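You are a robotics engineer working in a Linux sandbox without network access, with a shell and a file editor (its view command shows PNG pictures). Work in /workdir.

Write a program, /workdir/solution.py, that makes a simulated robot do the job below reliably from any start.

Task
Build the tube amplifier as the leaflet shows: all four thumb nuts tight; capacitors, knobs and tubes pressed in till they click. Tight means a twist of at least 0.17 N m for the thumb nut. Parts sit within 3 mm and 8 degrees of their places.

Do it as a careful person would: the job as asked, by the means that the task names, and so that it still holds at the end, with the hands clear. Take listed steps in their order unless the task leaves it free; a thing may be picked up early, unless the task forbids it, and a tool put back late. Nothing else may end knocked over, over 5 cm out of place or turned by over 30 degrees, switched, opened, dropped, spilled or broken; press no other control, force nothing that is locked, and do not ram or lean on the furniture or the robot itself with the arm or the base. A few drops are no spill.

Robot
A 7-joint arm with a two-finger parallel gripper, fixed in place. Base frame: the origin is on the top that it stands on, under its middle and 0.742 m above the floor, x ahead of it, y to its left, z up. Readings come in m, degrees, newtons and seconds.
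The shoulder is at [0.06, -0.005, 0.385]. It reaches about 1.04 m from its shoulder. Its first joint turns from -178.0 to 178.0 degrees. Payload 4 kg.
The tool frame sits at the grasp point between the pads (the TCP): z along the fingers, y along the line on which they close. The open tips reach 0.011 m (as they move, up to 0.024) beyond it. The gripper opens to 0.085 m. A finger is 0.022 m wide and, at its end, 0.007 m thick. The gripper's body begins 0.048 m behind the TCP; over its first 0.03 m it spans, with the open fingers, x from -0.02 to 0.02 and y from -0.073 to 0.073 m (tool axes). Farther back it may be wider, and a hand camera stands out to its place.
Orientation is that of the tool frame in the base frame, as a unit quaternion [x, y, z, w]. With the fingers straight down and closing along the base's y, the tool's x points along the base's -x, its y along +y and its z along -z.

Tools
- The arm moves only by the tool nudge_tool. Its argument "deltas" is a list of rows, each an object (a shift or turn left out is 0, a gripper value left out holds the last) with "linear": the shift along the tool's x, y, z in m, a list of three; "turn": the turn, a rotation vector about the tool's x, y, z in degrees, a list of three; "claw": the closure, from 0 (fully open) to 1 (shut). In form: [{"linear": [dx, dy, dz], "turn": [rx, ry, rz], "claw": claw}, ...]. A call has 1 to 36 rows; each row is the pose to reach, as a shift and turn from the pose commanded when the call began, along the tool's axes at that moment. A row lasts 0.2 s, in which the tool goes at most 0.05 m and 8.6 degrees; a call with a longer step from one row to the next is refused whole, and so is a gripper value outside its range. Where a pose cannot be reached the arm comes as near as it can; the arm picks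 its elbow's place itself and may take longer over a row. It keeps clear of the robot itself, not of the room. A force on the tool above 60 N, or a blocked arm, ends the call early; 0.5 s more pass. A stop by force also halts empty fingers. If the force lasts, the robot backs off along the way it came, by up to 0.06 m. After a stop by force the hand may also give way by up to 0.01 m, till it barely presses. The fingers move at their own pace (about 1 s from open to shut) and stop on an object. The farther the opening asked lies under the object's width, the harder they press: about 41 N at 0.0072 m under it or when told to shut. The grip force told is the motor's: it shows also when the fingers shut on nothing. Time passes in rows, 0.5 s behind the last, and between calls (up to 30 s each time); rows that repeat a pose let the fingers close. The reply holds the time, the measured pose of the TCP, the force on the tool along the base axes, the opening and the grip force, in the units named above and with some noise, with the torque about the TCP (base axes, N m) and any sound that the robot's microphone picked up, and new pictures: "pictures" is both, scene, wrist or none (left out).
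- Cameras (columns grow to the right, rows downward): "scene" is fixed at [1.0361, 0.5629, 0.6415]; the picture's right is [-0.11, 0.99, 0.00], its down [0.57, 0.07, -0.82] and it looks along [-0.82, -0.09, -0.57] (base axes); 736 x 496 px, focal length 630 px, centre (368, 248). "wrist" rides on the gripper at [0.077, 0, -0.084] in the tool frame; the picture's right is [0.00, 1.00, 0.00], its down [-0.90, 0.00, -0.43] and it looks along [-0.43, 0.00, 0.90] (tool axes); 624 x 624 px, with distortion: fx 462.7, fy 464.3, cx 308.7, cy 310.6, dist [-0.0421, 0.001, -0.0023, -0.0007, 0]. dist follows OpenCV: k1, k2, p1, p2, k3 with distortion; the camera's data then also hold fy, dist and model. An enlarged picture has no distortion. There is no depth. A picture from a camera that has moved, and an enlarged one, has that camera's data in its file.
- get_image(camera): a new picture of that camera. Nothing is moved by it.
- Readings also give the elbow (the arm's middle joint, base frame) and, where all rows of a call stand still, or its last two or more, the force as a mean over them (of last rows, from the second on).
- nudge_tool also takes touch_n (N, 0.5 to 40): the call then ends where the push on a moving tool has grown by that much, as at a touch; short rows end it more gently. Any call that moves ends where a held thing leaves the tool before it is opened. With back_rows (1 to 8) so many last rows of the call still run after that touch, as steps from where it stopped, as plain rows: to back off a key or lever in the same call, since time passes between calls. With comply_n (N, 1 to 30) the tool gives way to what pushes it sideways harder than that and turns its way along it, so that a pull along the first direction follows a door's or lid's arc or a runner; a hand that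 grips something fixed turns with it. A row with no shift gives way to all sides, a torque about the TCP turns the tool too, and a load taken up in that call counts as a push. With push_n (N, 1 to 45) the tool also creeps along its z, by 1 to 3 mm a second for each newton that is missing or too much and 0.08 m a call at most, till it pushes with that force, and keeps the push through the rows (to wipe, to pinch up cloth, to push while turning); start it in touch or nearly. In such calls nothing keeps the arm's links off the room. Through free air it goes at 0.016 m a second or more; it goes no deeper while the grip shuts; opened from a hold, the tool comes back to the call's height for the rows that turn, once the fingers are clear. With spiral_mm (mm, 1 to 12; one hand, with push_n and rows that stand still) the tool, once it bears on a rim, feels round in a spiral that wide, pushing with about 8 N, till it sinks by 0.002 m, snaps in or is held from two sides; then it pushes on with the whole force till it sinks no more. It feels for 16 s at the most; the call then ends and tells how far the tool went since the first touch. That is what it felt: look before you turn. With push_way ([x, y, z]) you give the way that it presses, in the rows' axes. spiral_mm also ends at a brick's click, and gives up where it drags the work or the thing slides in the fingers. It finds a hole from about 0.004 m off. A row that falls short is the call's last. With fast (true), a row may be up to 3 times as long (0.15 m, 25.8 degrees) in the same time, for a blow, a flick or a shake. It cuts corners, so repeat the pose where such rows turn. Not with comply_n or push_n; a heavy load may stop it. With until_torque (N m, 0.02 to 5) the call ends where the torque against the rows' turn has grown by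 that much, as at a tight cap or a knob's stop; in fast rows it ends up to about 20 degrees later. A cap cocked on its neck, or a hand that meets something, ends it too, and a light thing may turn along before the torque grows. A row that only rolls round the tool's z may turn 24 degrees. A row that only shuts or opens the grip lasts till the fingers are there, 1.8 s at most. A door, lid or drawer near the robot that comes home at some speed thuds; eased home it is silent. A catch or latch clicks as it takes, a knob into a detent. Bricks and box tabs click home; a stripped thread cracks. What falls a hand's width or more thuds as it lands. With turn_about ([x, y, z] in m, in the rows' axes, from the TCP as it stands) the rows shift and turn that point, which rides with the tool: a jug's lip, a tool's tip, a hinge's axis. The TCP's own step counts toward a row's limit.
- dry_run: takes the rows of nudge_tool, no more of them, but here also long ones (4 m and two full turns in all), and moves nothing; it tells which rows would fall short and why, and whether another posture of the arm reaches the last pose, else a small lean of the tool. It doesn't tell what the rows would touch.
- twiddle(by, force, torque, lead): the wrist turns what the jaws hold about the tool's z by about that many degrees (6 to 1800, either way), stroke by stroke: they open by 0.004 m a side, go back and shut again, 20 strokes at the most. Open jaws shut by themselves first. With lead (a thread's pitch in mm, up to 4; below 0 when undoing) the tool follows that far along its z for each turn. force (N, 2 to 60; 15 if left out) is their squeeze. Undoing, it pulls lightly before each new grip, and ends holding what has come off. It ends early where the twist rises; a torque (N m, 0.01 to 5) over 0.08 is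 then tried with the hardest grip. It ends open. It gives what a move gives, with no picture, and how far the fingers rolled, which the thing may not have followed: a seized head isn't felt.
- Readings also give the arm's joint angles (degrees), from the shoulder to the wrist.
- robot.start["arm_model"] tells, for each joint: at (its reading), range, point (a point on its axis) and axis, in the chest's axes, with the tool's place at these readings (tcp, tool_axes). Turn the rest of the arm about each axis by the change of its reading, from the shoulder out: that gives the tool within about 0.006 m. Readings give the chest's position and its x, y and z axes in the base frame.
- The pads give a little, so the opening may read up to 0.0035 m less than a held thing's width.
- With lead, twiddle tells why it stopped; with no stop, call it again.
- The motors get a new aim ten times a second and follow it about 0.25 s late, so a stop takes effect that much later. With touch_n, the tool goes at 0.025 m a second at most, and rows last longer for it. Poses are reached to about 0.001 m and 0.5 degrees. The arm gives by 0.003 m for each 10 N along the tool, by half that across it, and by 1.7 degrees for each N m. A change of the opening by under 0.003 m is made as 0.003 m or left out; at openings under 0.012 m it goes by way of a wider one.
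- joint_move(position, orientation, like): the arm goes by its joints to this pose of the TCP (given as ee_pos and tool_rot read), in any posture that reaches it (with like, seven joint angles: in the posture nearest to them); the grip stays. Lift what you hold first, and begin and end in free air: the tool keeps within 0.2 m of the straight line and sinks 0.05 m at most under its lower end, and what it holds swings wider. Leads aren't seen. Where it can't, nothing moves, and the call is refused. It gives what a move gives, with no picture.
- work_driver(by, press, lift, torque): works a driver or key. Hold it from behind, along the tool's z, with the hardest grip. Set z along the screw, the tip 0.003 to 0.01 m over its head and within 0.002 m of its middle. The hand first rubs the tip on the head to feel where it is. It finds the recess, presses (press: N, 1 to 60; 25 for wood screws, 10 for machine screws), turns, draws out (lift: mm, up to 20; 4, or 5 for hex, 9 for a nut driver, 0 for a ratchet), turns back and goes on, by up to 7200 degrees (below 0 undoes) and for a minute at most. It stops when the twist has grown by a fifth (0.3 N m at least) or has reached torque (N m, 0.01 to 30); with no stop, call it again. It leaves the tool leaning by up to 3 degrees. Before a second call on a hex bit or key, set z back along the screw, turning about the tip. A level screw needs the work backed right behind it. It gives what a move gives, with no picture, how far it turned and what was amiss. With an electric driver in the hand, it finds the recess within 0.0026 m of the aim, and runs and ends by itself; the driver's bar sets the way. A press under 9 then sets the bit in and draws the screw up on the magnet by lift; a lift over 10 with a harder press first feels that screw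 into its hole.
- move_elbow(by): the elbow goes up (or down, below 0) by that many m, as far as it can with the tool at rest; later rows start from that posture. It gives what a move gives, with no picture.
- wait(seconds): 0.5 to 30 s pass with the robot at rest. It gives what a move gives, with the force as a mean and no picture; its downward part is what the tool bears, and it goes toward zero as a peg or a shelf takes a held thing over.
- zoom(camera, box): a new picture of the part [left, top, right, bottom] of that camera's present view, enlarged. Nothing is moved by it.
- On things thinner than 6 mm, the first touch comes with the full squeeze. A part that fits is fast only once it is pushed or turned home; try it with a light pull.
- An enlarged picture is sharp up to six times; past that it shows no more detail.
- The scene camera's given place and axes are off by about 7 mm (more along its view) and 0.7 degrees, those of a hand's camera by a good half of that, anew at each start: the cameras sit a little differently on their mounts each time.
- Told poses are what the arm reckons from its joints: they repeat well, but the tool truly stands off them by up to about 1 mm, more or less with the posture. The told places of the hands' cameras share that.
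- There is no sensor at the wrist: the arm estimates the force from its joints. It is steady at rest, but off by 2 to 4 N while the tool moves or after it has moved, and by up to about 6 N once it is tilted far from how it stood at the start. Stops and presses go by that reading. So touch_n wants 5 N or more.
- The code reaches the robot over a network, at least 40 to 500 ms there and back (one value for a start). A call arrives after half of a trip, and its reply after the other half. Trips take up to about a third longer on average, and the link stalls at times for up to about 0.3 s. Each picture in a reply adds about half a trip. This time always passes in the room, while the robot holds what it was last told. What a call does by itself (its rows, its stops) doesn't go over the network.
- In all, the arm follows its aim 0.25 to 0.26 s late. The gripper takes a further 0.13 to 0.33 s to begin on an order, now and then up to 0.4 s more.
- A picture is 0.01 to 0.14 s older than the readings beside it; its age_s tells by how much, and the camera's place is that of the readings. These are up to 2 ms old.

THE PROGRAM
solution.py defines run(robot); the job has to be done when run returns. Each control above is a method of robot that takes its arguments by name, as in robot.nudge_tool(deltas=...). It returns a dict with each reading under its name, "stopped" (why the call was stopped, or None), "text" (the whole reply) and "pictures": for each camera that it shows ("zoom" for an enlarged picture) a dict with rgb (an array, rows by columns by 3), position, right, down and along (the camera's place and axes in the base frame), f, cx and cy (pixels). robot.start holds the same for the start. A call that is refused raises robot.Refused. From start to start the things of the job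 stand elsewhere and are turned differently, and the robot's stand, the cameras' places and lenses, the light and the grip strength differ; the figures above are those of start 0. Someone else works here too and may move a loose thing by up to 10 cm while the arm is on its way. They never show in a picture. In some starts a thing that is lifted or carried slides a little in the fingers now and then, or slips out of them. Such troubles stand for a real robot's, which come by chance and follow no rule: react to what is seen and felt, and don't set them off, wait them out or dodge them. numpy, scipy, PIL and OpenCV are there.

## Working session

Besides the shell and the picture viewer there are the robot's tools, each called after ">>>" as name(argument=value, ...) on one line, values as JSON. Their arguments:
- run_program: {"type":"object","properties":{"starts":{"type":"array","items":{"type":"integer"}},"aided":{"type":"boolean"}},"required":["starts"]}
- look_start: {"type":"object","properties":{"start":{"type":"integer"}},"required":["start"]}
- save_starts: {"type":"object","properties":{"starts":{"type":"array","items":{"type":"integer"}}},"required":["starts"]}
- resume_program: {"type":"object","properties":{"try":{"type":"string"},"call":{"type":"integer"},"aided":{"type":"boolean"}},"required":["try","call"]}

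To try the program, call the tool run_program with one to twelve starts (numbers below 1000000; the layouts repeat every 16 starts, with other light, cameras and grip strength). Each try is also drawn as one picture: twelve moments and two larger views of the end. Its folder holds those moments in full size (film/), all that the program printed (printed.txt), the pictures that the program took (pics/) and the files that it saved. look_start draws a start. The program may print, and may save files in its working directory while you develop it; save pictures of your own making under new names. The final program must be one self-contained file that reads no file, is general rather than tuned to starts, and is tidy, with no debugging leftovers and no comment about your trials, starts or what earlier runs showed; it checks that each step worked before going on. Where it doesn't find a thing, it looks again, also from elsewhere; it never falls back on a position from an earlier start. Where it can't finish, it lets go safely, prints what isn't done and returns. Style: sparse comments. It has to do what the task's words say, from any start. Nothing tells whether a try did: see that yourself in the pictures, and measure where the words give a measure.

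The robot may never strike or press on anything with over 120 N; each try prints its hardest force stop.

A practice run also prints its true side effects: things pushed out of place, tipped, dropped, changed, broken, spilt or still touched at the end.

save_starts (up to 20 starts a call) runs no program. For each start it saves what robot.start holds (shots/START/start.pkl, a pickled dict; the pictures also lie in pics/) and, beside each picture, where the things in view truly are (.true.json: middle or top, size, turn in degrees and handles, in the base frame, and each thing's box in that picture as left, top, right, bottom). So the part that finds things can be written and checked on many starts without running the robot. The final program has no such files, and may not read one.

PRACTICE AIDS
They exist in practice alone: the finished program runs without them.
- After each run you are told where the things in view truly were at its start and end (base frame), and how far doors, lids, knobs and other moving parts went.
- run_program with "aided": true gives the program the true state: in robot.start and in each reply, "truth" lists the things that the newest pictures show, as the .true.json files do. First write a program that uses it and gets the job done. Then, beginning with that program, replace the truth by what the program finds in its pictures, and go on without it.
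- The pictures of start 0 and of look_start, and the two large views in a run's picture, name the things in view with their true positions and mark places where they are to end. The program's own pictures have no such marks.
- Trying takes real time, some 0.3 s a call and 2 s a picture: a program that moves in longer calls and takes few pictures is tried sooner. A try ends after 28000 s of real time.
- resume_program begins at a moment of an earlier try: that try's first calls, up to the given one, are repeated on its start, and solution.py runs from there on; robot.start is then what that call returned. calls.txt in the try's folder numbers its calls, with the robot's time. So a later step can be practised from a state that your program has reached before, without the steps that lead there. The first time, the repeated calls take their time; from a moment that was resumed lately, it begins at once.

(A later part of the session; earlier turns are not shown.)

>>> run_program(starts=[400,417,434,451,468,485,502,519,538,555,573,591])

```text
start 400: the program ran to its end; ended at 2094 s after 795 calls; force stops 0; side effects: none; picture: runs/042_start400/film.png
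truly, at the start (base frame, m): amplifier plinth middle [0.159, 0.549, 0.044], turned 42.0 degrees; circuit board middle [-0.081, 0.426, 0.03], turned 42.0 degrees; cover plate middle [0.349, 0.742, 0.026], turned 42.0 degrees; brass spacer middle [-0.046, 0.276, 0.021], turned 42.0 degrees; brass spacer middle [-0.009, 0.31, 0.021], turned 42.0 degrees; brass spacer middle [0.197, 0.308, 0.012], turned -108.0 degrees; brass spacer middle [0.153, 0.226, 0.012], turned -61.0 degrees; capacitor middle [-0.002, 0.593, 0.016], turned -54.0 degrees; capacitor middle [0.048, 0.623, 0.016], turned -66.0 degrees; thumb nut middle [0.405, 0.51, 0.004], turned -61.0 degrees; thumb nut middle [0.494, 0.616, 0.004], turned -53.0 degrees; thumb nut middle [0.521, 0.667, 0.01], turned 87.0 degrees; thumb nut middle [0.514, 0.544, 0.004], turned 43.0 degrees; amplifier tube middle [0.15, 0.698, 0.021], turned -103.0 degrees; amplifier tube middle [0.214, 0.858, 0.016], turned 74.0 degrees; control knob middle [0.32, 0.528, 0.016], turned 32.0 degrees
truly, at the end (base frame, m): amplifier plinth middle [0.159, 0.55, 0.044], turned 42.0 degrees; circuit board middle [0.159, 0.55, 0.061], turned 42.0 degrees; cover plate middle [0.158, 0.549, 0.087], turned 42.0 degrees; brass spacer middle [0.255, 0.575, 0.055], turned 65.0 degrees; brass spacer middle [0.193, 0.643, 0.055], turned 79.0 degrees; thumb nut middle [0.193, 0.643, 0.078], turned -95.0 degrees; thumb nut middle [0.255, 0.574, 0.078], turned -93.0 degrees; thumb nut middle [0.124, 0.456, 0.078], turned -154.0 degrees; thumb nut middle [0.062, 0.525, 0.078], turned 65.0 degrees; amplifier tube middle [0.189, 0.599, 0.099], turned 21.0 degrees; amplifier tube middle [0.107, 0.525, 0.099], turned 121.0 degrees; control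 knob middle [0.216, 0.554, 0.082], turned -18.0 degrees; control knob middle [0.149, 0.493, 0.082], turned 179.0 degrees; control knob middle [0.183, 0.524, 0.082], turned 34.0 degrees; project board middle [0.152, 0.557, 0.009], turned 42.0 degrees; amplifier leaflet middle [-0.036, 0.745, 0.131], turned 42.0 degrees
knob: the knob is not where it was
The amplifier is built.

start 417: the program ran to its end; ended at 2116 s after 750 calls; force stops 0; side effects: none; picture: runs/042_start417/film.png
truly, at the start (base frame, m): amplifier plinth middle [0.504, 0.316, 0.037], turned 0.0 degrees; circuit board middle [0.243, 0.384, 0.023], turned 0.0 degrees; cover plate middle [0.773, 0.333, 0.019], turned 0.0 degrees; brass spacer middle [0.169, 0.248, 0.014], turned 0.0 degrees; brass spacer middle [0.219, 0.249, 0.014], turned 0.0 degrees; brass spacer middle [0.308, 0.149, 0.005], turned -154.0 degrees; brass spacer middle [0.649, 0.088, 0.005], turned 176.0 degrees; capacitor middle [0.391, 0.427, 0.009], turned -88.0 degrees; capacitor middle [0.607, 0.429, 0.009], turned 60.0 degrees; thumb nut middle [0.676, 0.157, 0.002], turned -149.0 degrees; thumb nut middle [0.908, 0.154, -0.003], turned -113.0 degrees; thumb nut middle [0.75, -0.001, -0.003], turned -178.0 degrees; thumb nut middle [0.744, 0.095, -0.003], turned 22.0 degrees; amplifier tube middle [0.546, 0.463, 0.014], turned -156.0 degrees; amplifier tube middle [0.758, 0.443, 0.038], turned 0.0 degrees; control knob middle [0.434, 0.17, 0.009], turned 149.0 degrees
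truly, at the end (base frame, m): amplifier plinth middle [0.504, 0.316, 0.037], turned 0.0 degrees; circuit board middle [0.504, 0.315, 0.054], turned 0.0 degrees; cover plate middle [0.504, 0.316, 0.08], turned 0.0 degrees; brass spacer middle [0.592, 0.27, 0.048], turned -36.0 degrees; brass spacer middle [0.592, 0.362, 0.048], turned -37.0 degrees; brass spacer middle [0.416, 0.269, 0.048], turned 157.0 degrees; thumb nut middle [0.592, 0.27, 0.071], turned -74.0 degrees; thumb nut middle [0.416, 0.269, 0.071], turned -145.0 degrees; thumb nut middle [0.592, 0.362, 0.071], turned 175.0 degrees; thumb nut middle [0.416, 0.361, 0.071], turned -8.0 degrees; amplifier tube middle [0.449, 0.331, 0.092], turned 111.0 degrees; amplifier tube middle [0.559, 0.332, 0.092], turned -1.0 degrees; control knob middle [0.504, 0.279, 0.075], turned -146.0 degrees; control knob middle [0.549, 0.28, 0.075], turned 176.0 degrees; control knob middle [0.459, 0.279, 0.075], turned -70.0 degrees; project board middle [0.504, 0.326, 0.002], turned 0.0 degrees
spacer: the arm stopped on its way (stopped in row 8: the held thing left the tool; the commanded pose is now the measured one)
The amplifier is built.

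start 434: the program ran to its end; ended at 1868 s after 700 calls; force stops 0; side effects: none; picture: runs/042_start434/film.png
truly, at the start (base frame, m): amplifier plinth middle [0.475, 0.267, 0.042], turned -3.0 degrees; circuit board middle [0.219, 0.35, 0.028], turned -3.0 degrees; cover plate middle [0.746, 0.268, 0.023], turned -3.0 degrees; brass spacer middle [0.182, 0.138, 0.019], turned -100.0 degrees; brass spacer middle [0.188, 0.216, 0.019], turned -3.0 degrees; brass spacer middle [0.332, 0.011, 0.01], turned 92.0 degrees; brass spacer middle [0.433, 0.051, 0.01], turned -161.0 degrees; capacitor middle [0.399, 0.425, 0.014], turned -16.0 degrees; capacitor middle [0.348, 0.42, 0.014], turned -132.0 degrees; thumb nut middle [0.646, 0.168, 0.011], turned -3.0 degrees; thumb nut middle [0.697, 0.088, 0.002], turned 77.0 degrees; thumb nut middle [0.79, 0.107, 0.011], turned 60.0 degrees; thumb nut middle [0.712, 0.137, 0.011], turned -54.0 degrees; amplifier tube middle [0.49, 0.397, 0.018], turned -84.0 degrees; amplifier tube middle [0.736, 0.379, 0.042], turned -3.0 degrees; control knob middle [0.386, 0.158, 0.013], turned 107.0 degrees
truly, at the end (base frame, m): amplifier plinth middle [0.476, 0.267, 0.042], turned -3.0 degrees; circuit board middle [0.477, 0.268, 0.059], turned -3.0 degrees; cover plate middle [0.476, 0.267, 0.085], turned -3.0 degrees; brass spacer middle [0.562, 0.217, 0.052], turned -37.0 degrees; brass spacer middle [0.567, 0.308, 0.052], turned 118.0 degrees; thumb nut middle [0.566, 0.308, 0.075], turned 5.0 degrees; thumb nut middle [0.561, 0.217, 0.075], turned 9.0 degrees; thumb nut middle [0.386, 0.226, 0.075], turned 78.0 degrees; thumb nut middle [0.39, 0.317, 0.075], turned -27.0 degrees; amplifier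 tube middle [0.423, 0.287, 0.097], turned 135.0 degrees; amplifier tube middle [0.532, 0.281, 0.097], turned -10.0 degrees; control knob middle [0.52, 0.229, 0.079], turned 43.0 degrees; control knob middle [0.43, 0.234, 0.079], turned -161.0 degrees; control knob middle [0.475, 0.232, 0.079], turned 108.0 degrees; project board middle [0.476, 0.277, 0.007], turned -3.0 degrees; amplifier leaflet middle [0.489, 0.541, 0.128], turned -3.0 degrees
The amplifier is built.

start 451: the program ran to its end; ended at 1884 s after 721 calls; force stops 0; side effects: none; picture: runs/042_start451/film.png
truly, at the start (base frame, m): amplifier plinth middle [0.413, 0.408, 0.046], turned 10.0 degrees; circuit board middle [0.144, 0.43, 0.032], turned 10.0 degrees; cover plate middle [0.676, 0.471, 0.027], turned 10.0 degrees; brass spacer middle [0.177, 0.193, 0.006], turned 9.0 degrees; brass spacer middle [0.144, 0.293, 0.023], turned 10.0 degrees; brass spacer middle [0.477, 0.182, 0.014], turned -100.0 degrees; brass spacer middle [0.353, 0.205, 0.014], turned -111.0 degrees; capacitor middle [0.38, 0.534, 0.018], turned -34.0 degrees; capacitor middle [0.3, 0.54, 0.018], turned 44.0 degrees; thumb nut middle [0.624, 0.321, 0.015], turned -74.0 degrees; thumb nut middle [0.634, 0.253, 0.006], turned -81.0 degrees; thumb nut middle [0.847, 0.361, 0.015], turned 163.0 degrees; thumb nut middle [0.672, 0.152, 0.006], turned -98.0 degrees; amplifier tube middle [0.484, 0.568, 0.022], turned 19.0 degrees; amplifier tube middle [0.641, 0.576, 0.047], turned 10.0 degrees; control knob middle [0.284, 0.155, 0.008], turned 141.0 degrees
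truly, at the end (base frame, m): amplifier plinth middle [0.413, 0.408, 0.046], turned 10.0 degrees; circuit board middle [0.412, 0.407, 0.063], turned 10.0 degrees; cover plate middle [0.414, 0.408, 0.089], turned 10.0 degrees; brass spacer middle [0.335, 0.347, 0.056], turned -107.0 degrees; brass spacer middle [0.508, 0.378, 0.056], turned -22.0 degrees; brass spacer middle [0.491, 0.468, 0.056], turned -75.0 degrees; thumb nut middle [0.491, 0.469, 0.079], turned -73.0 degrees; thumb nut middle [0.318, 0.438, 0.079], turned -58.0 degrees; thumb nut middle [0.334, 0.347, 0.079], turned -180.0 degrees; thumb nut middle [0.508, 0.378, 0.079], turned -79.0 degrees; amplifier tube middle [0.355, 0.413, 0.101], turned -21.0 degrees; amplifier tube middle [0.464, 0.433, 0.101], turned 16.0 degrees; control knob middle [0.375, 0.364, 0.083], turned 155.0 degrees; control knob middle [0.419, 0.372, 0.083], turned -141.0 degrees; control knob middle [0.463, 0.38, 0.083], turned 158.0 degrees; project board middle [0.411, 0.418, 0.011], turned 10.0 degrees
The amplifier is built.

start 468: the program ran to its end; ended at 1899 s after 724 calls; force stops 0; side effects: none; picture: runs/042_start468/film.png
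truly, at the start (base frame, m): amplifier plinth middle [0.48, 0.198, 0.039], turned -13.0 degrees; circuit board middle [0.242, 0.324, 0.025], turned -13.0 degrees; cover plate middle [0.747, 0.154, 0.021], turned -13.0 degrees; brass spacer middle [0.139, 0.208, 0.016], turned -13.0 degrees; brass spacer middle [0.188, 0.197, 0.016], turned -13.0 degrees; brass spacer middle [0.281, 0.069, 0.007], turned 79.0 degrees; brass spacer middle [0.43, -0.022, 0.007], turned 10.0 degrees; capacitor middle [0.441, 0.349, 0.011], turned 99.0 degrees; capacitor middle [0.608, 0.305, 0.011], turned -135.0 degrees; thumb nut middle [0.624, -0.031, -0.001], turned 37.0 degrees; thumb nut middle [0.732, 0.003, 0.008], turned -62.0 degrees; thumb nut middle [0.712, -0.1, -0.001], turned -107.0 degrees; thumb nut middle [0.668, 0.013, 0.008], turned 166.0 degrees; amplifier tube middle [0.554, 0.305, 0.016], turned -52.0 degrees; amplifier tube middle [0.78, 0.298, 0.016], turned 152.0 degrees; control knob middle [0.55, 0.019, 0.006], turned 111.0 degrees
truly, at the end (base frame, m): amplifier plinth middle [0.48, 0.198, 0.039], turned -12.0 degrees; circuit board middle [0.48, 0.199, 0.056], turned -12.0 degrees; cover plate middle [0.48, 0.199, 0.082], turned -12.0 degrees; brass spacer middle [0.577, 0.225, 0.05], turned -40.0 degrees; brass spacer middle [0.557, 0.134, 0.05], turned 54.0 degrees; thumb nut middle [0.384, 0.173, 0.073], turned 51.0 degrees; thumb nut middle [0.404, 0.262, 0.073], turned -42.0 degrees; thumb nut middle [0.556, 0.135, 0.073], turned -94.0 degrees; thumb nut middle [0.576, 0.224, 0.073], turned -177.0 degrees; amplifier tube middle [0.537, 0.203, 0.094], turned 67.0 degrees; amplifier tube middle [0.43, 0.227, 0.094], turned 95.0 degrees; control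 knob middle [0.428, 0.174, 0.077], turned -122.0 degrees; control knob middle [0.516, 0.154, 0.077], turned -160.0 degrees; control knob middle [0.472, 0.164, 0.077], turned -135.0 degrees; project board middle [0.482, 0.208, 0.004], turned -13.0 degrees; amplifier leaflet middle [0.54, 0.466, 0.126], turned -13.0 degrees
The amplifier is built.

start 485: the program ran to its end; ended at 1884 s after 688 calls; force stops 0; side effects: none; picture: runs/042_start485/film.png
truly, at the start (base frame, m): amplifier plinth middle [0.421, 0.419, 0.039], turned 12.0 degrees; circuit board middle [0.152, 0.435, 0.025], turned 12.0 degrees; cover plate middle [0.682, 0.489, 0.021], turned 12.0 degrees; brass spacer middle [0.106, 0.288, 0.016], turned 12.0 degrees; brass spacer middle [0.155, 0.298, 0.016], turned 12.0 degrees; brass spacer middle [0.357, 0.135, 0.007], turned -52.0 degrees; brass spacer middle [0.545, 0.325, 0.016], turned -160.0 degrees; capacitor middle [0.34, 0.535, 0.011], turned 28.0 degrees; capacitor middle [0.393, 0.559, 0.011], turned -165.0 degrees; thumb nut middle [0.604, 0.318, 0.008], turned 127.0 degrees; thumb nut middle [0.832, 0.368, 0.008], turned 39.0 degrees; thumb nut middle [0.671, 0.225, -0.001], turned 144.0 degrees; thumb nut middle [0.695, 0.303, -0.001], turned 152.0 degrees; amplifier tube middle [0.49, 0.553, 0.015], turned -174.0 degrees; amplifier tube middle [0.645, 0.593, 0.04], turned 12.0 degrees; control knob middle [0.449, 0.212, 0.002], turned 71.0 degrees
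truly, at the end (base frame, m): amplifier plinth middle [0.421, 0.419, 0.039], turned 12.0 degrees; circuit board middle [0.422, 0.42, 0.056], turned 12.0 degrees; cover plate middle [0.422, 0.42, 0.082], turned 12.0 degrees; brass spacer middle [0.345, 0.356, 0.05], turned -16.0 degrees; brass spacer middle [0.517, 0.392, 0.05], turned -25.0 degrees; brass spacer middle [0.499, 0.481, 0.05], turned -17.0 degrees; thumb nut middle [0.498, 0.482, 0.072], turned 113.0 degrees; thumb nut middle [0.345, 0.357, 0.073], turned 67.0 degrees; thumb nut middle [0.326, 0.447, 0.073], turned 168.0 degrees; thumb nut middle [0.517, 0.392, 0.073], turned 95.0 degrees; amplifier tube middle [0.365, 0.424, 0.094], turned 135.0 degrees; amplifier tube middle [0.473, 0.446, 0.094], turned 16.0 degrees; control knob middle [0.385, 0.375, 0.077], turned 94.0 degrees; control knob middle [0.429, 0.384, 0.077], turned 131.0 degrees; control knob middle [0.474, 0.393, 0.077], turned -54.0 degrees; project board middle [0.419, 0.429, 0.004], turned 12.0 degrees
The amplifier is built.

start 502: the program ran to its end; ended at 1998 s after 750 calls; force stops 0; side effects: none; picture: runs/042_start502/film.png
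truly, at the start (base frame, m): amplifier plinth middle [0.493, 0.274, 0.044], turned -5.0 degrees; circuit board middle [0.239, 0.364, 0.03], turned -5.0 degrees; cover plate middle [0.763, 0.267, 0.026], turned -5.0 degrees; brass spacer middle [0.154, 0.235, 0.021], turned -5.0 degrees; brass spacer middle [0.204, 0.231, 0.021], turned -5.0 degrees; brass spacer middle [0.369, 0.072, 0.012], turned -41.0 degrees; brass spacer middle [0.34, 0.095, 0.012], turned -2.0 degrees; capacitor middle [0.538, 0.384, 0.016], turned -149.0 degrees; capacitor middle [0.635, 0.402, 0.016], turned -123.0 degrees; thumb nut middle [0.641, 0.156, 0.013], turned -28.0 degrees; thumb nut middle [0.711, 0.004, 0.004], turned -95.0 degrees; thumb nut middle [0.732, 0.108, 0.013], turned -4.0 degrees; thumb nut middle [0.879, 0.12, 0.013], turned 113.0 degrees; amplifier tube middle [0.687, 0.384, 0.045], turned -5.0 degrees; amplifier tube middle [0.769, 0.417, 0.02], turned 2.0 degrees; control knob middle [0.354, 0.116, 0.009], turned 179.0 degrees
truly, at the end (base frame, m): amplifier plinth middle [0.493, 0.274, 0.044], turned -4.0 degrees; circuit board middle [0.494, 0.275, 0.061], turned -5.0 degrees; cover plate middle [0.493, 0.275, 0.087], turned -4.0 degrees; brass spacer middle [0.402, 0.235, 0.055], turned -33.0 degrees; brass spacer middle [0.578, 0.221, 0.055], turned -43.0 degrees; brass spacer middle [0.585, 0.313, 0.055], turned -31.0 degrees; thumb nut middle [0.409, 0.327, 0.077], turned -53.0 degrees; thumb nut middle [0.577, 0.221, 0.078], turned -49.0 degrees; thumb nut middle [0.584, 0.313, 0.078], turned 16.0 degrees; thumb nut middle [0.402, 0.235, 0.078], turned 121.0 degrees; amplifier tube middle [0.55, 0.286, 0.099], turned 99.0 degrees; amplifier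 tube middle [0.44, 0.295, 0.099], turned 101.0 degrees; control knob middle [0.446, 0.242, 0.082], turned -21.0 degrees; control knob middle [0.536, 0.235, 0.082], turned 90.0 degrees; control knob middle [0.491, 0.239, 0.082], turned 10.0 degrees; project board middle [0.494, 0.284, 0.009], turned -5.0 degrees
tube: the tube slides in the fingers
The amplifier is built.

start 519: the program ran to its end; ended at 2075 s after 803 calls; force stops 0; side effects: none; picture: runs/042_start519/film.png
truly, at the start (base frame, m): amplifier plinth middle [0.447, 0.222, 0.041], turned -12.0 degrees; circuit board middle [0.206, 0.344, 0.027], turned -12.0 degrees; cover plate middle [0.714, 0.182, 0.023], turned -12.0 degrees; brass spacer middle [0.134, 0.119, 0.009], turned -154.0 degrees; brass spacer middle [0.154, 0.217, 0.018], turned -12.0 degrees; brass spacer middle [0.242, 0.038, 0.009], turned 125.0 degrees; brass spacer middle [0.463, 0.074, 0.018], turned -1.0 degrees; capacitor middle [0.415, 0.359, 0.013], turned 158.0 degrees; capacitor middle [0.366, 0.354, 0.013], turned 133.0 degrees; thumb nut middle [0.616, 0.055, 0.01], turned -178.0 degrees; thumb nut middle [0.612, -0.006, 0.001], turned -16.0 degrees; thumb nut middle [0.761, 0.046, 0.01], turned 80.0 degrees; thumb nut middle [0.715, -0.004, 0.001], turned 61.0 degrees; amplifier tube middle [0.607, 0.292, 0.017], turned 153.0 degrees; amplifier tube middle [0.828, 0.402, 0.008], turned 32.0 degrees; control knob middle [0.398, 0.007, 0.004], turned 8.0 degrees
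truly, at the end (base frame, m): amplifier plinth middle [0.447, 0.222, 0.041], turned -12.0 degrees; circuit board middle [0.448, 0.223, 0.058], turned -12.0 degrees; cover plate middle [0.447, 0.223, 0.084], turned -12.0 degrees; brass spacer middle [0.524, 0.16, 0.051], turned -153.0 degrees; brass spacer middle [0.351, 0.196, 0.051], turned -60.0 degrees; brass spacer middle [0.542, 0.249, 0.051], turned 141.0 degrees; thumb nut middle [0.37, 0.286, 0.074], turned -157.0 degrees; thumb nut middle [0.523, 0.159, 0.074], turned -12.0 degrees; thumb nut middle [0.542, 0.249, 0.074], turned 90.0 degrees; thumb nut middle [0.351, 0.195, 0.074], turned 9.0 degrees; amplifier tube middle [0.505, 0.228, 0.096], turned 44.0 degrees; amplifier tube middle [0.397, 0.25, 0.096], turned -160.0 degrees; control knob middle [0.484, 0.179, 0.079], turned -14.0 degrees; control knob middle [0.44, 0.188, 0.079], turned -129.0 degrees; control knob middle [0.396, 0.197, 0.079], turned -57.0 degrees; project board middle [0.449, 0.232, 0.006], turned -12.0 degrees
capacitor: the arm stopped on its way (stopped in row 7: the held thing left the tool; the commanded pose is now the measured one)
spacer: the spacer slides in the fingers
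The amplifier is built.

start 538: the program ran to its end; ended at 1977 s after 753 calls; force stops 0; side effects: none; picture: runs/042_start538/film.png
truly, at the start (base frame, m): amplifier plinth middle [0.23, 0.526, 0.037], turned 32.0 degrees; circuit board middle [-0.028, 0.449, 0.023], turned 32.0 degrees; cover plate middle [0.452, 0.681, 0.018], turned 32.0 degrees; brass spacer middle [-0.02, 0.294, 0.014], turned 32.0 degrees; brass spacer middle [0.069, 0.233, -0.003], turned 31.0 degrees; brass spacer middle [0.358, 0.34, 0.005], turned 131.0 degrees; brass spacer middle [0.124, 0.237, 0.005], turned 109.0 degrees; capacitor middle [0.126, 0.578, 0.009], turned 5.0 degrees; capacitor middle [0.074, 0.565, 0.009], turned -111.0 degrees; thumb nut middle [0.463, 0.487, 0.003], turned 44.0 degrees; thumb nut middle [0.474, 0.571, 0.006], turned 32.0 degrees; thumb nut middle [0.512, 0.514, 0.002], turned -41.0 degrees; thumb nut middle [0.556, 0.57, 0.006], turned 20.0 degrees; amplifier tube middle [0.228, 0.695, 0.013], turned -44.0 degrees; amplifier tube middle [0.381, 0.767, 0.038], turned 32.0 degrees; control knob middle [0.351, 0.39, -0.001], turned -28.0 degrees
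truly, at the end (base frame, m): amplifier plinth middle [0.23, 0.526, 0.037], turned 32.0 degrees; circuit board middle [0.231, 0.526, 0.054], turned 32.0 degrees; cover plate middle [0.23, 0.527, 0.08], turned 32.0 degrees; brass spacer middle [0.179, 0.441, 0.047], turned -41.0 degrees; brass spacer middle [0.33, 0.534, 0.047], turned 105.0 degrees; thumb nut middle [0.329, 0.534, 0.07], turned -168.0 degrees; thumb nut middle [0.131, 0.519, 0.07], turned 0.0 degrees; thumb nut middle [0.281, 0.612, 0.07], turned 79.0 degrees; thumb nut middle [0.18, 0.441, 0.07], turned 33.0 degrees; amplifier tube middle [0.176, 0.511, 0.092], turned 69.0 degrees; amplifier tube middle [0.27, 0.569, 0.092], turned 39.0 degrees; control knob middle [0.288, 0.519, 0.075], turned -69.0 degrees; control knob middle [0.25, 0.496, 0.075], turned -8.0 degrees; control knob middle [0.212, 0.472, 0.075], turned 180.0 degrees; project board middle [0.225, 0.535, 0.002], turned 32.0 degrees; amplifier leaflet middle [0.086, 0.76, 0.124], turned 32.0 degrees
The amplifier is built.

start 555: the program ran to its end; ended at 2232 s after 843 calls; force stops 0; side effects: none; picture: runs/042_start555/film.png
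truly, at the start (base frame, m): amplifier plinth middle [0.262, 0.495, 0.04], turned 32.0 degrees; circuit board middle [0.004, 0.419, 0.026], turned 32.0 degrees; cover plate middle [0.484, 0.649, 0.021], turned 32.0 degrees; brass spacer middle [0.011, 0.264, 0.017], turned 32.0 degrees; brass spacer middle [0.053, 0.29, 0.017], turned 32.0 degrees; brass spacer middle [0.173, 0.349, 0.017], turned -163.0 degrees; brass spacer middle [0.335, 0.226, 0.008], turned -87.0 degrees; capacitor middle [0.152, 0.391, 0.012], turned -82.0 degrees; capacitor middle [0.153, 0.546, 0.012], turned 61.0 degrees; thumb nut middle [0.515, 0.373, 0.0], turned 152.0 degrees; thumb nut middle [0.721, 0.584, 0.0], turned -166.0 degrees; thumb nut middle [0.645, 0.573, 0.009], turned -58.0 degrees; thumb nut middle [0.595, 0.48, 0.0], turned 136.0 degrees; amplifier tube middle [0.297, 0.673, 0.016], turned 66.0 degrees; amplifier tube middle [0.35, 0.812, 0.007], turned -23.0 degrees; control knob middle [0.214, 0.314, 0.011], turned 84.0 degrees
truly, at the end (base frame, m): amplifier plinth middle [0.262, 0.495, 0.04], turned 32.0 degrees; circuit board middle [0.263, 0.496, 0.057], turned 32.0 degrees; cover plate middle [0.262, 0.495, 0.083], turned 32.0 degrees; brass spacer middle [0.361, 0.502, 0.05], turned 10.0 degrees; brass spacer middle [0.313, 0.58, 0.05], turned -6.0 degrees; thumb nut middle [0.163, 0.488, 0.073], turned -179.0 degrees; thumb nut middle [0.212, 0.41, 0.073], turned -130.0 degrees; thumb nut middle [0.361, 0.502, 0.073], turned 10.0 degrees; thumb nut middle [0.313, 0.58, 0.073], turned 111.0 degrees; amplifier tube middle [0.301, 0.538, 0.095], turned 3.0 degrees; amplifier tube middle [0.208, 0.481, 0.095], turned -5.0 degrees; control knob middle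 [0.32, 0.489, 0.077], turned 46.0 degrees; control knob middle [0.282, 0.465, 0.077], turned -136.0 degrees; control knob middle [0.243, 0.442, 0.077], turned -153.0 degrees; project board middle [0.257, 0.504, 0.005], turned 32.0 degrees; amplifier leaflet middle [0.118, 0.729, 0.126], turned 32.0 degrees
spacer: the arm stopped on its way (stopped in row 4: the held thing left the tool; the commanded pose is now the measured one)
thumb nut: the arm stopped on its way (stopped in row 13: the held thing left the tool; the commanded pose is now the measured one)
thumb nut: the thumb nut is not where it was
The amplifier is built.

start 573: the program ran to its end; ended at 2115 s after 757 calls; force stops 0; side effects: none; picture: runs/042_start573/film.png
truly, at the start (base frame, m): amplifier plinth middle [0.412, 0.417, 0.039], turned 13.0 degrees; circuit board middle [0.143, 0.427, 0.025], turned 13.0 degrees; cover plate middle [0.672, 0.493, 0.021], turned 13.0 degrees; brass spacer middle [0.101, 0.278, 0.016], turned 13.0 degrees; brass spacer middle [0.149, 0.29, 0.016], turned 13.0 degrees; brass spacer middle [0.338, 0.21, 0.007], turned 68.0 degrees; brass spacer middle [0.464, 0.175, 0.007], turned -60.0 degrees; capacitor middle [0.479, 0.557, 0.011], turned 41.0 degrees; capacitor middle [0.254, 0.538, 0.011], turned -69.0 degrees; thumb nut middle [0.631, 0.298, -0.001], turned -152.0 degrees; thumb nut middle [0.639, 0.357, 0.008], turned 147.0 degrees; thumb nut middle [0.732, 0.192, -0.001], turned 6.0 degrees; thumb nut middle [0.715, 0.326, 0.005], turned -59.0 degrees; amplifier tube middle [0.423, 0.533, 0.016], turned 151.0 degrees; amplifier tube middle [0.616, 0.758, 0.007], turned 101.0 degrees; control knob middle [0.552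, 0.224, 0.002], turned -130.0 degrees
truly, at the end (base frame, m): amplifier plinth middle [0.413, 0.418, 0.039], turned 13.0 degrees; circuit board middle [0.413, 0.418, 0.056], turned 13.0 degrees; cover plate middle [0.413, 0.418, 0.082], turned 13.0 degrees; brass spacer middle [0.51, 0.392, 0.05], turned -13.0 degrees; thumb nut middle [0.509, 0.393, 0.073], turned 124.0 degrees; thumb nut middle [0.317, 0.443, 0.073], turned 122.0 degrees; thumb nut middle [0.488, 0.482, 0.073], turned -20.0 degrees; thumb nut middle [0.337, 0.353, 0.073], turned 54.0 degrees; amplifier tube middle [0.463, 0.446, 0.094], turned -57.0 degrees; amplifier tube middle [0.356, 0.421, 0.094], turned 98.0 degrees; control knob middle [0.465, 0.393, 0.077], turned -153.0 degrees; control knob middle [0.378, 0.373, 0.077], turned 84.0 degrees; control knob middle [0.421, 0.383, 0.077], turned 109.0 degrees; project board middle [0.41, 0.427, 0.004], turned 13.0 degrees; amplifier leaflet middle [0.35, 0.685, 0.126], turned 13.0 degrees
capacitor: the capacitor is not where it was
The amplifier is built.

start 591: the program ran to its end; ended at 2074 s after 770 calls; force stops 0; side effects: none; picture: runs/042_start591/film.png
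truly, at the start (base frame, m): amplifier plinth middle [0.45, 0.268, 0.042], turned 0.0 degrees; circuit board middle [0.206, 0.389, 0.029], turned -3.0 degrees; cover plate middle [0.733, 0.31, 0.024], turned -3.0 degrees; brass spacer middle [0.125, 0.258, 0.02], turned -3.0 degrees; brass spacer middle [0.175, 0.256, 0.02], turned -3.0 degrees; brass spacer middle [0.245, 0.173, 0.02], turned 116.0 degrees; brass spacer middle [0.275, 0.251, 0.02], turned -3.0 degrees; capacitor middle [0.398, 0.462, 0.015], turned -111.0 degrees; capacitor middle [0.602, 0.409, 0.015], turned 179.0 degrees; thumb nut middle [0.627, 0.069, 0.003], turned -33.0 degrees; thumb nut middle [0.846, 0.159, 0.012], turned -42.0 degrees; thumb nut middle [0.773, 0.137, 0.009], turned 175.0 degrees; thumb nut middle [0.73, 0.152, 0.012], turned 96.0 degrees; amplifier tube middle [0.548, 0.445, 0.019], turned 69.0 degrees; amplifier tube middle [0.723, 0.421, 0.043], turned -3.0 degrees; control knob middle [0.467, 0.095, 0.005], turned 157.0 degrees
truly, at the end (base frame, m): amplifier plinth middle [0.449, 0.268, 0.042], turned 0.0 degrees; circuit board middle [0.45, 0.269, 0.059], turned 0.0 degrees; cover plate middle [0.449, 0.268, 0.085], turned 0.0 degrees; brass spacer middle [0.537, 0.221, 0.053], turned -47.0 degrees; thumb nut middle [0.537, 0.221, 0.076], turned 11.0 degrees; thumb nut middle [0.361, 0.223, 0.076], turned -34.0 degrees; thumb nut middle [0.538, 0.313, 0.076], turned -70.0 degrees; thumb nut middle [0.362, 0.315, 0.076], turned 79.0 degrees; amplifier tube middle [0.395, 0.285, 0.097], turned 107.0 degrees; amplifier tube middle [0.505, 0.284, 0.097], turned -3.0 degrees; control knob middle [0.449, 0.233, 0.08], turned -129.0 degrees; control knob middle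 [0.404, 0.233, 0.08], turned -159.0 degrees; control knob middle [0.494, 0.232, 0.08], turned -147.0 degrees; project board middle [0.463, 0.318, 0.008], turned -3.0 degrees; amplifier leaflet middle [0.475, 0.582, 0.129], turned -3.0 degrees
capacitor: the arm stopped on its way (stopped in row 5: the held thing left the tool; the commanded pose is now the measured one)
thumb nut: the arm stopped on its way (stopped in row 9: the held thing left the tool; the commanded pose is now the measured one)
The amplifier is built.
```

```bash
cd /workdir; ls runs/042_start400; head -c 600 runs/042_start400/calls.txt; echo; grep -i "twiddle" runs/042_start400/calls.txt | cut -c1-400; for d in runs/042_*; do echo $d snaps $(grep -ci "snap\|click" $d/calls.txt) torque $(grep -c "torque asked" $d/calls.txt) tw $(grep -c "twiddle" $d/calls.txt) pop $(grep -c "pop\b\|crack" $d/calls.txt) thud $(grep -c "thud" $d/calls.txt); done; cmp solution.py runs/042_start400/solution.py && echo same
```

```text
calls.txt
film
film.png
pics
printed.txt
solution.py
1 1.9 s joint_move
2 4.5 s nudge_tool
3 4.6 s zoom
4 7.2 s nudge_tool
5 7.2 s zoom
6 10.0 s nudge_tool
7 10.1 s zoom
8 13.6 s nudge_tool
9 13.6 s zoom
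10 16.4 s nudge_tool
11 16.5 s zoom
12 20.3 s nudge_tool
13 20.4 s zoom
14 22.1 s nudge_tool
15 22.2 s zoom
16 25.4 s nudge_tool
17 25.5 s zoom
18 30.6 s nudge_tool
19 30.6 s zoom
20 32.9 s nudge_tool
21 33.0 s zoom
22 35.1 s nudge_tool
23 35.2 s zoom
24 37.5 s nudge_tool
25 37.5 s zoom
26 39.8 s nudge_tool
27 39.8 s zoom
28 42.0 s nudge_tool
29 42.1 s zoom
30 44.2 s nudge_tool
31 44.3 s zoom
32 46.2 s nudge_tool
33 46.2 s zoom
34 48.3 s nudge_t
374 749.2 s twiddle
377 815.5 s twiddle
380 886.6 s twiddle
414 994.7 s twiddle
417 1056.7 s twiddle
420 1125.2 s twiddle
423 1139.1 s twiddle
478 1280.1 s twiddle
481 1354.8 s twiddle
484 1406.5 s twiddle
539 1550.5 s twiddle
542 1616.0 s twiddle
545 1671.1 s twiddle
runs/042_start400 snaps 0 torque 0 tw 13 pop 0 thud 0
runs/042_start417 snaps 0 torque 0 tw 12 pop 0 thud 0
runs/042_start434 snaps 0 torque 0 tw 12 pop 0 thud 0
runs/042_start451 snaps 0 torque 0 tw 12 pop 0 thud 0
runs/042_start468 snaps 0 torque 0 tw 12 pop 0 thud 0
runs/042_start485 snaps 0 torque 0 tw 12 pop 0 thud 0
runs/042_start502 snaps 0 torque 0 tw 13 pop 0 thud 0
runs/042_start519 snaps 0 torque 0 tw 12 pop 0 thud 0
runs/042_start538 snaps 0 torque 0 tw 12 pop 0 thud 0
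runs/042_start555 snaps 0 torque 0 tw 12 pop 0 thud 0
runs/042_start573 snaps 0 torque 0 tw 14 pop 0 thud 0
runs/042_start591 snaps 0 torque 0 tw 12 pop 0 thud 0
same
```

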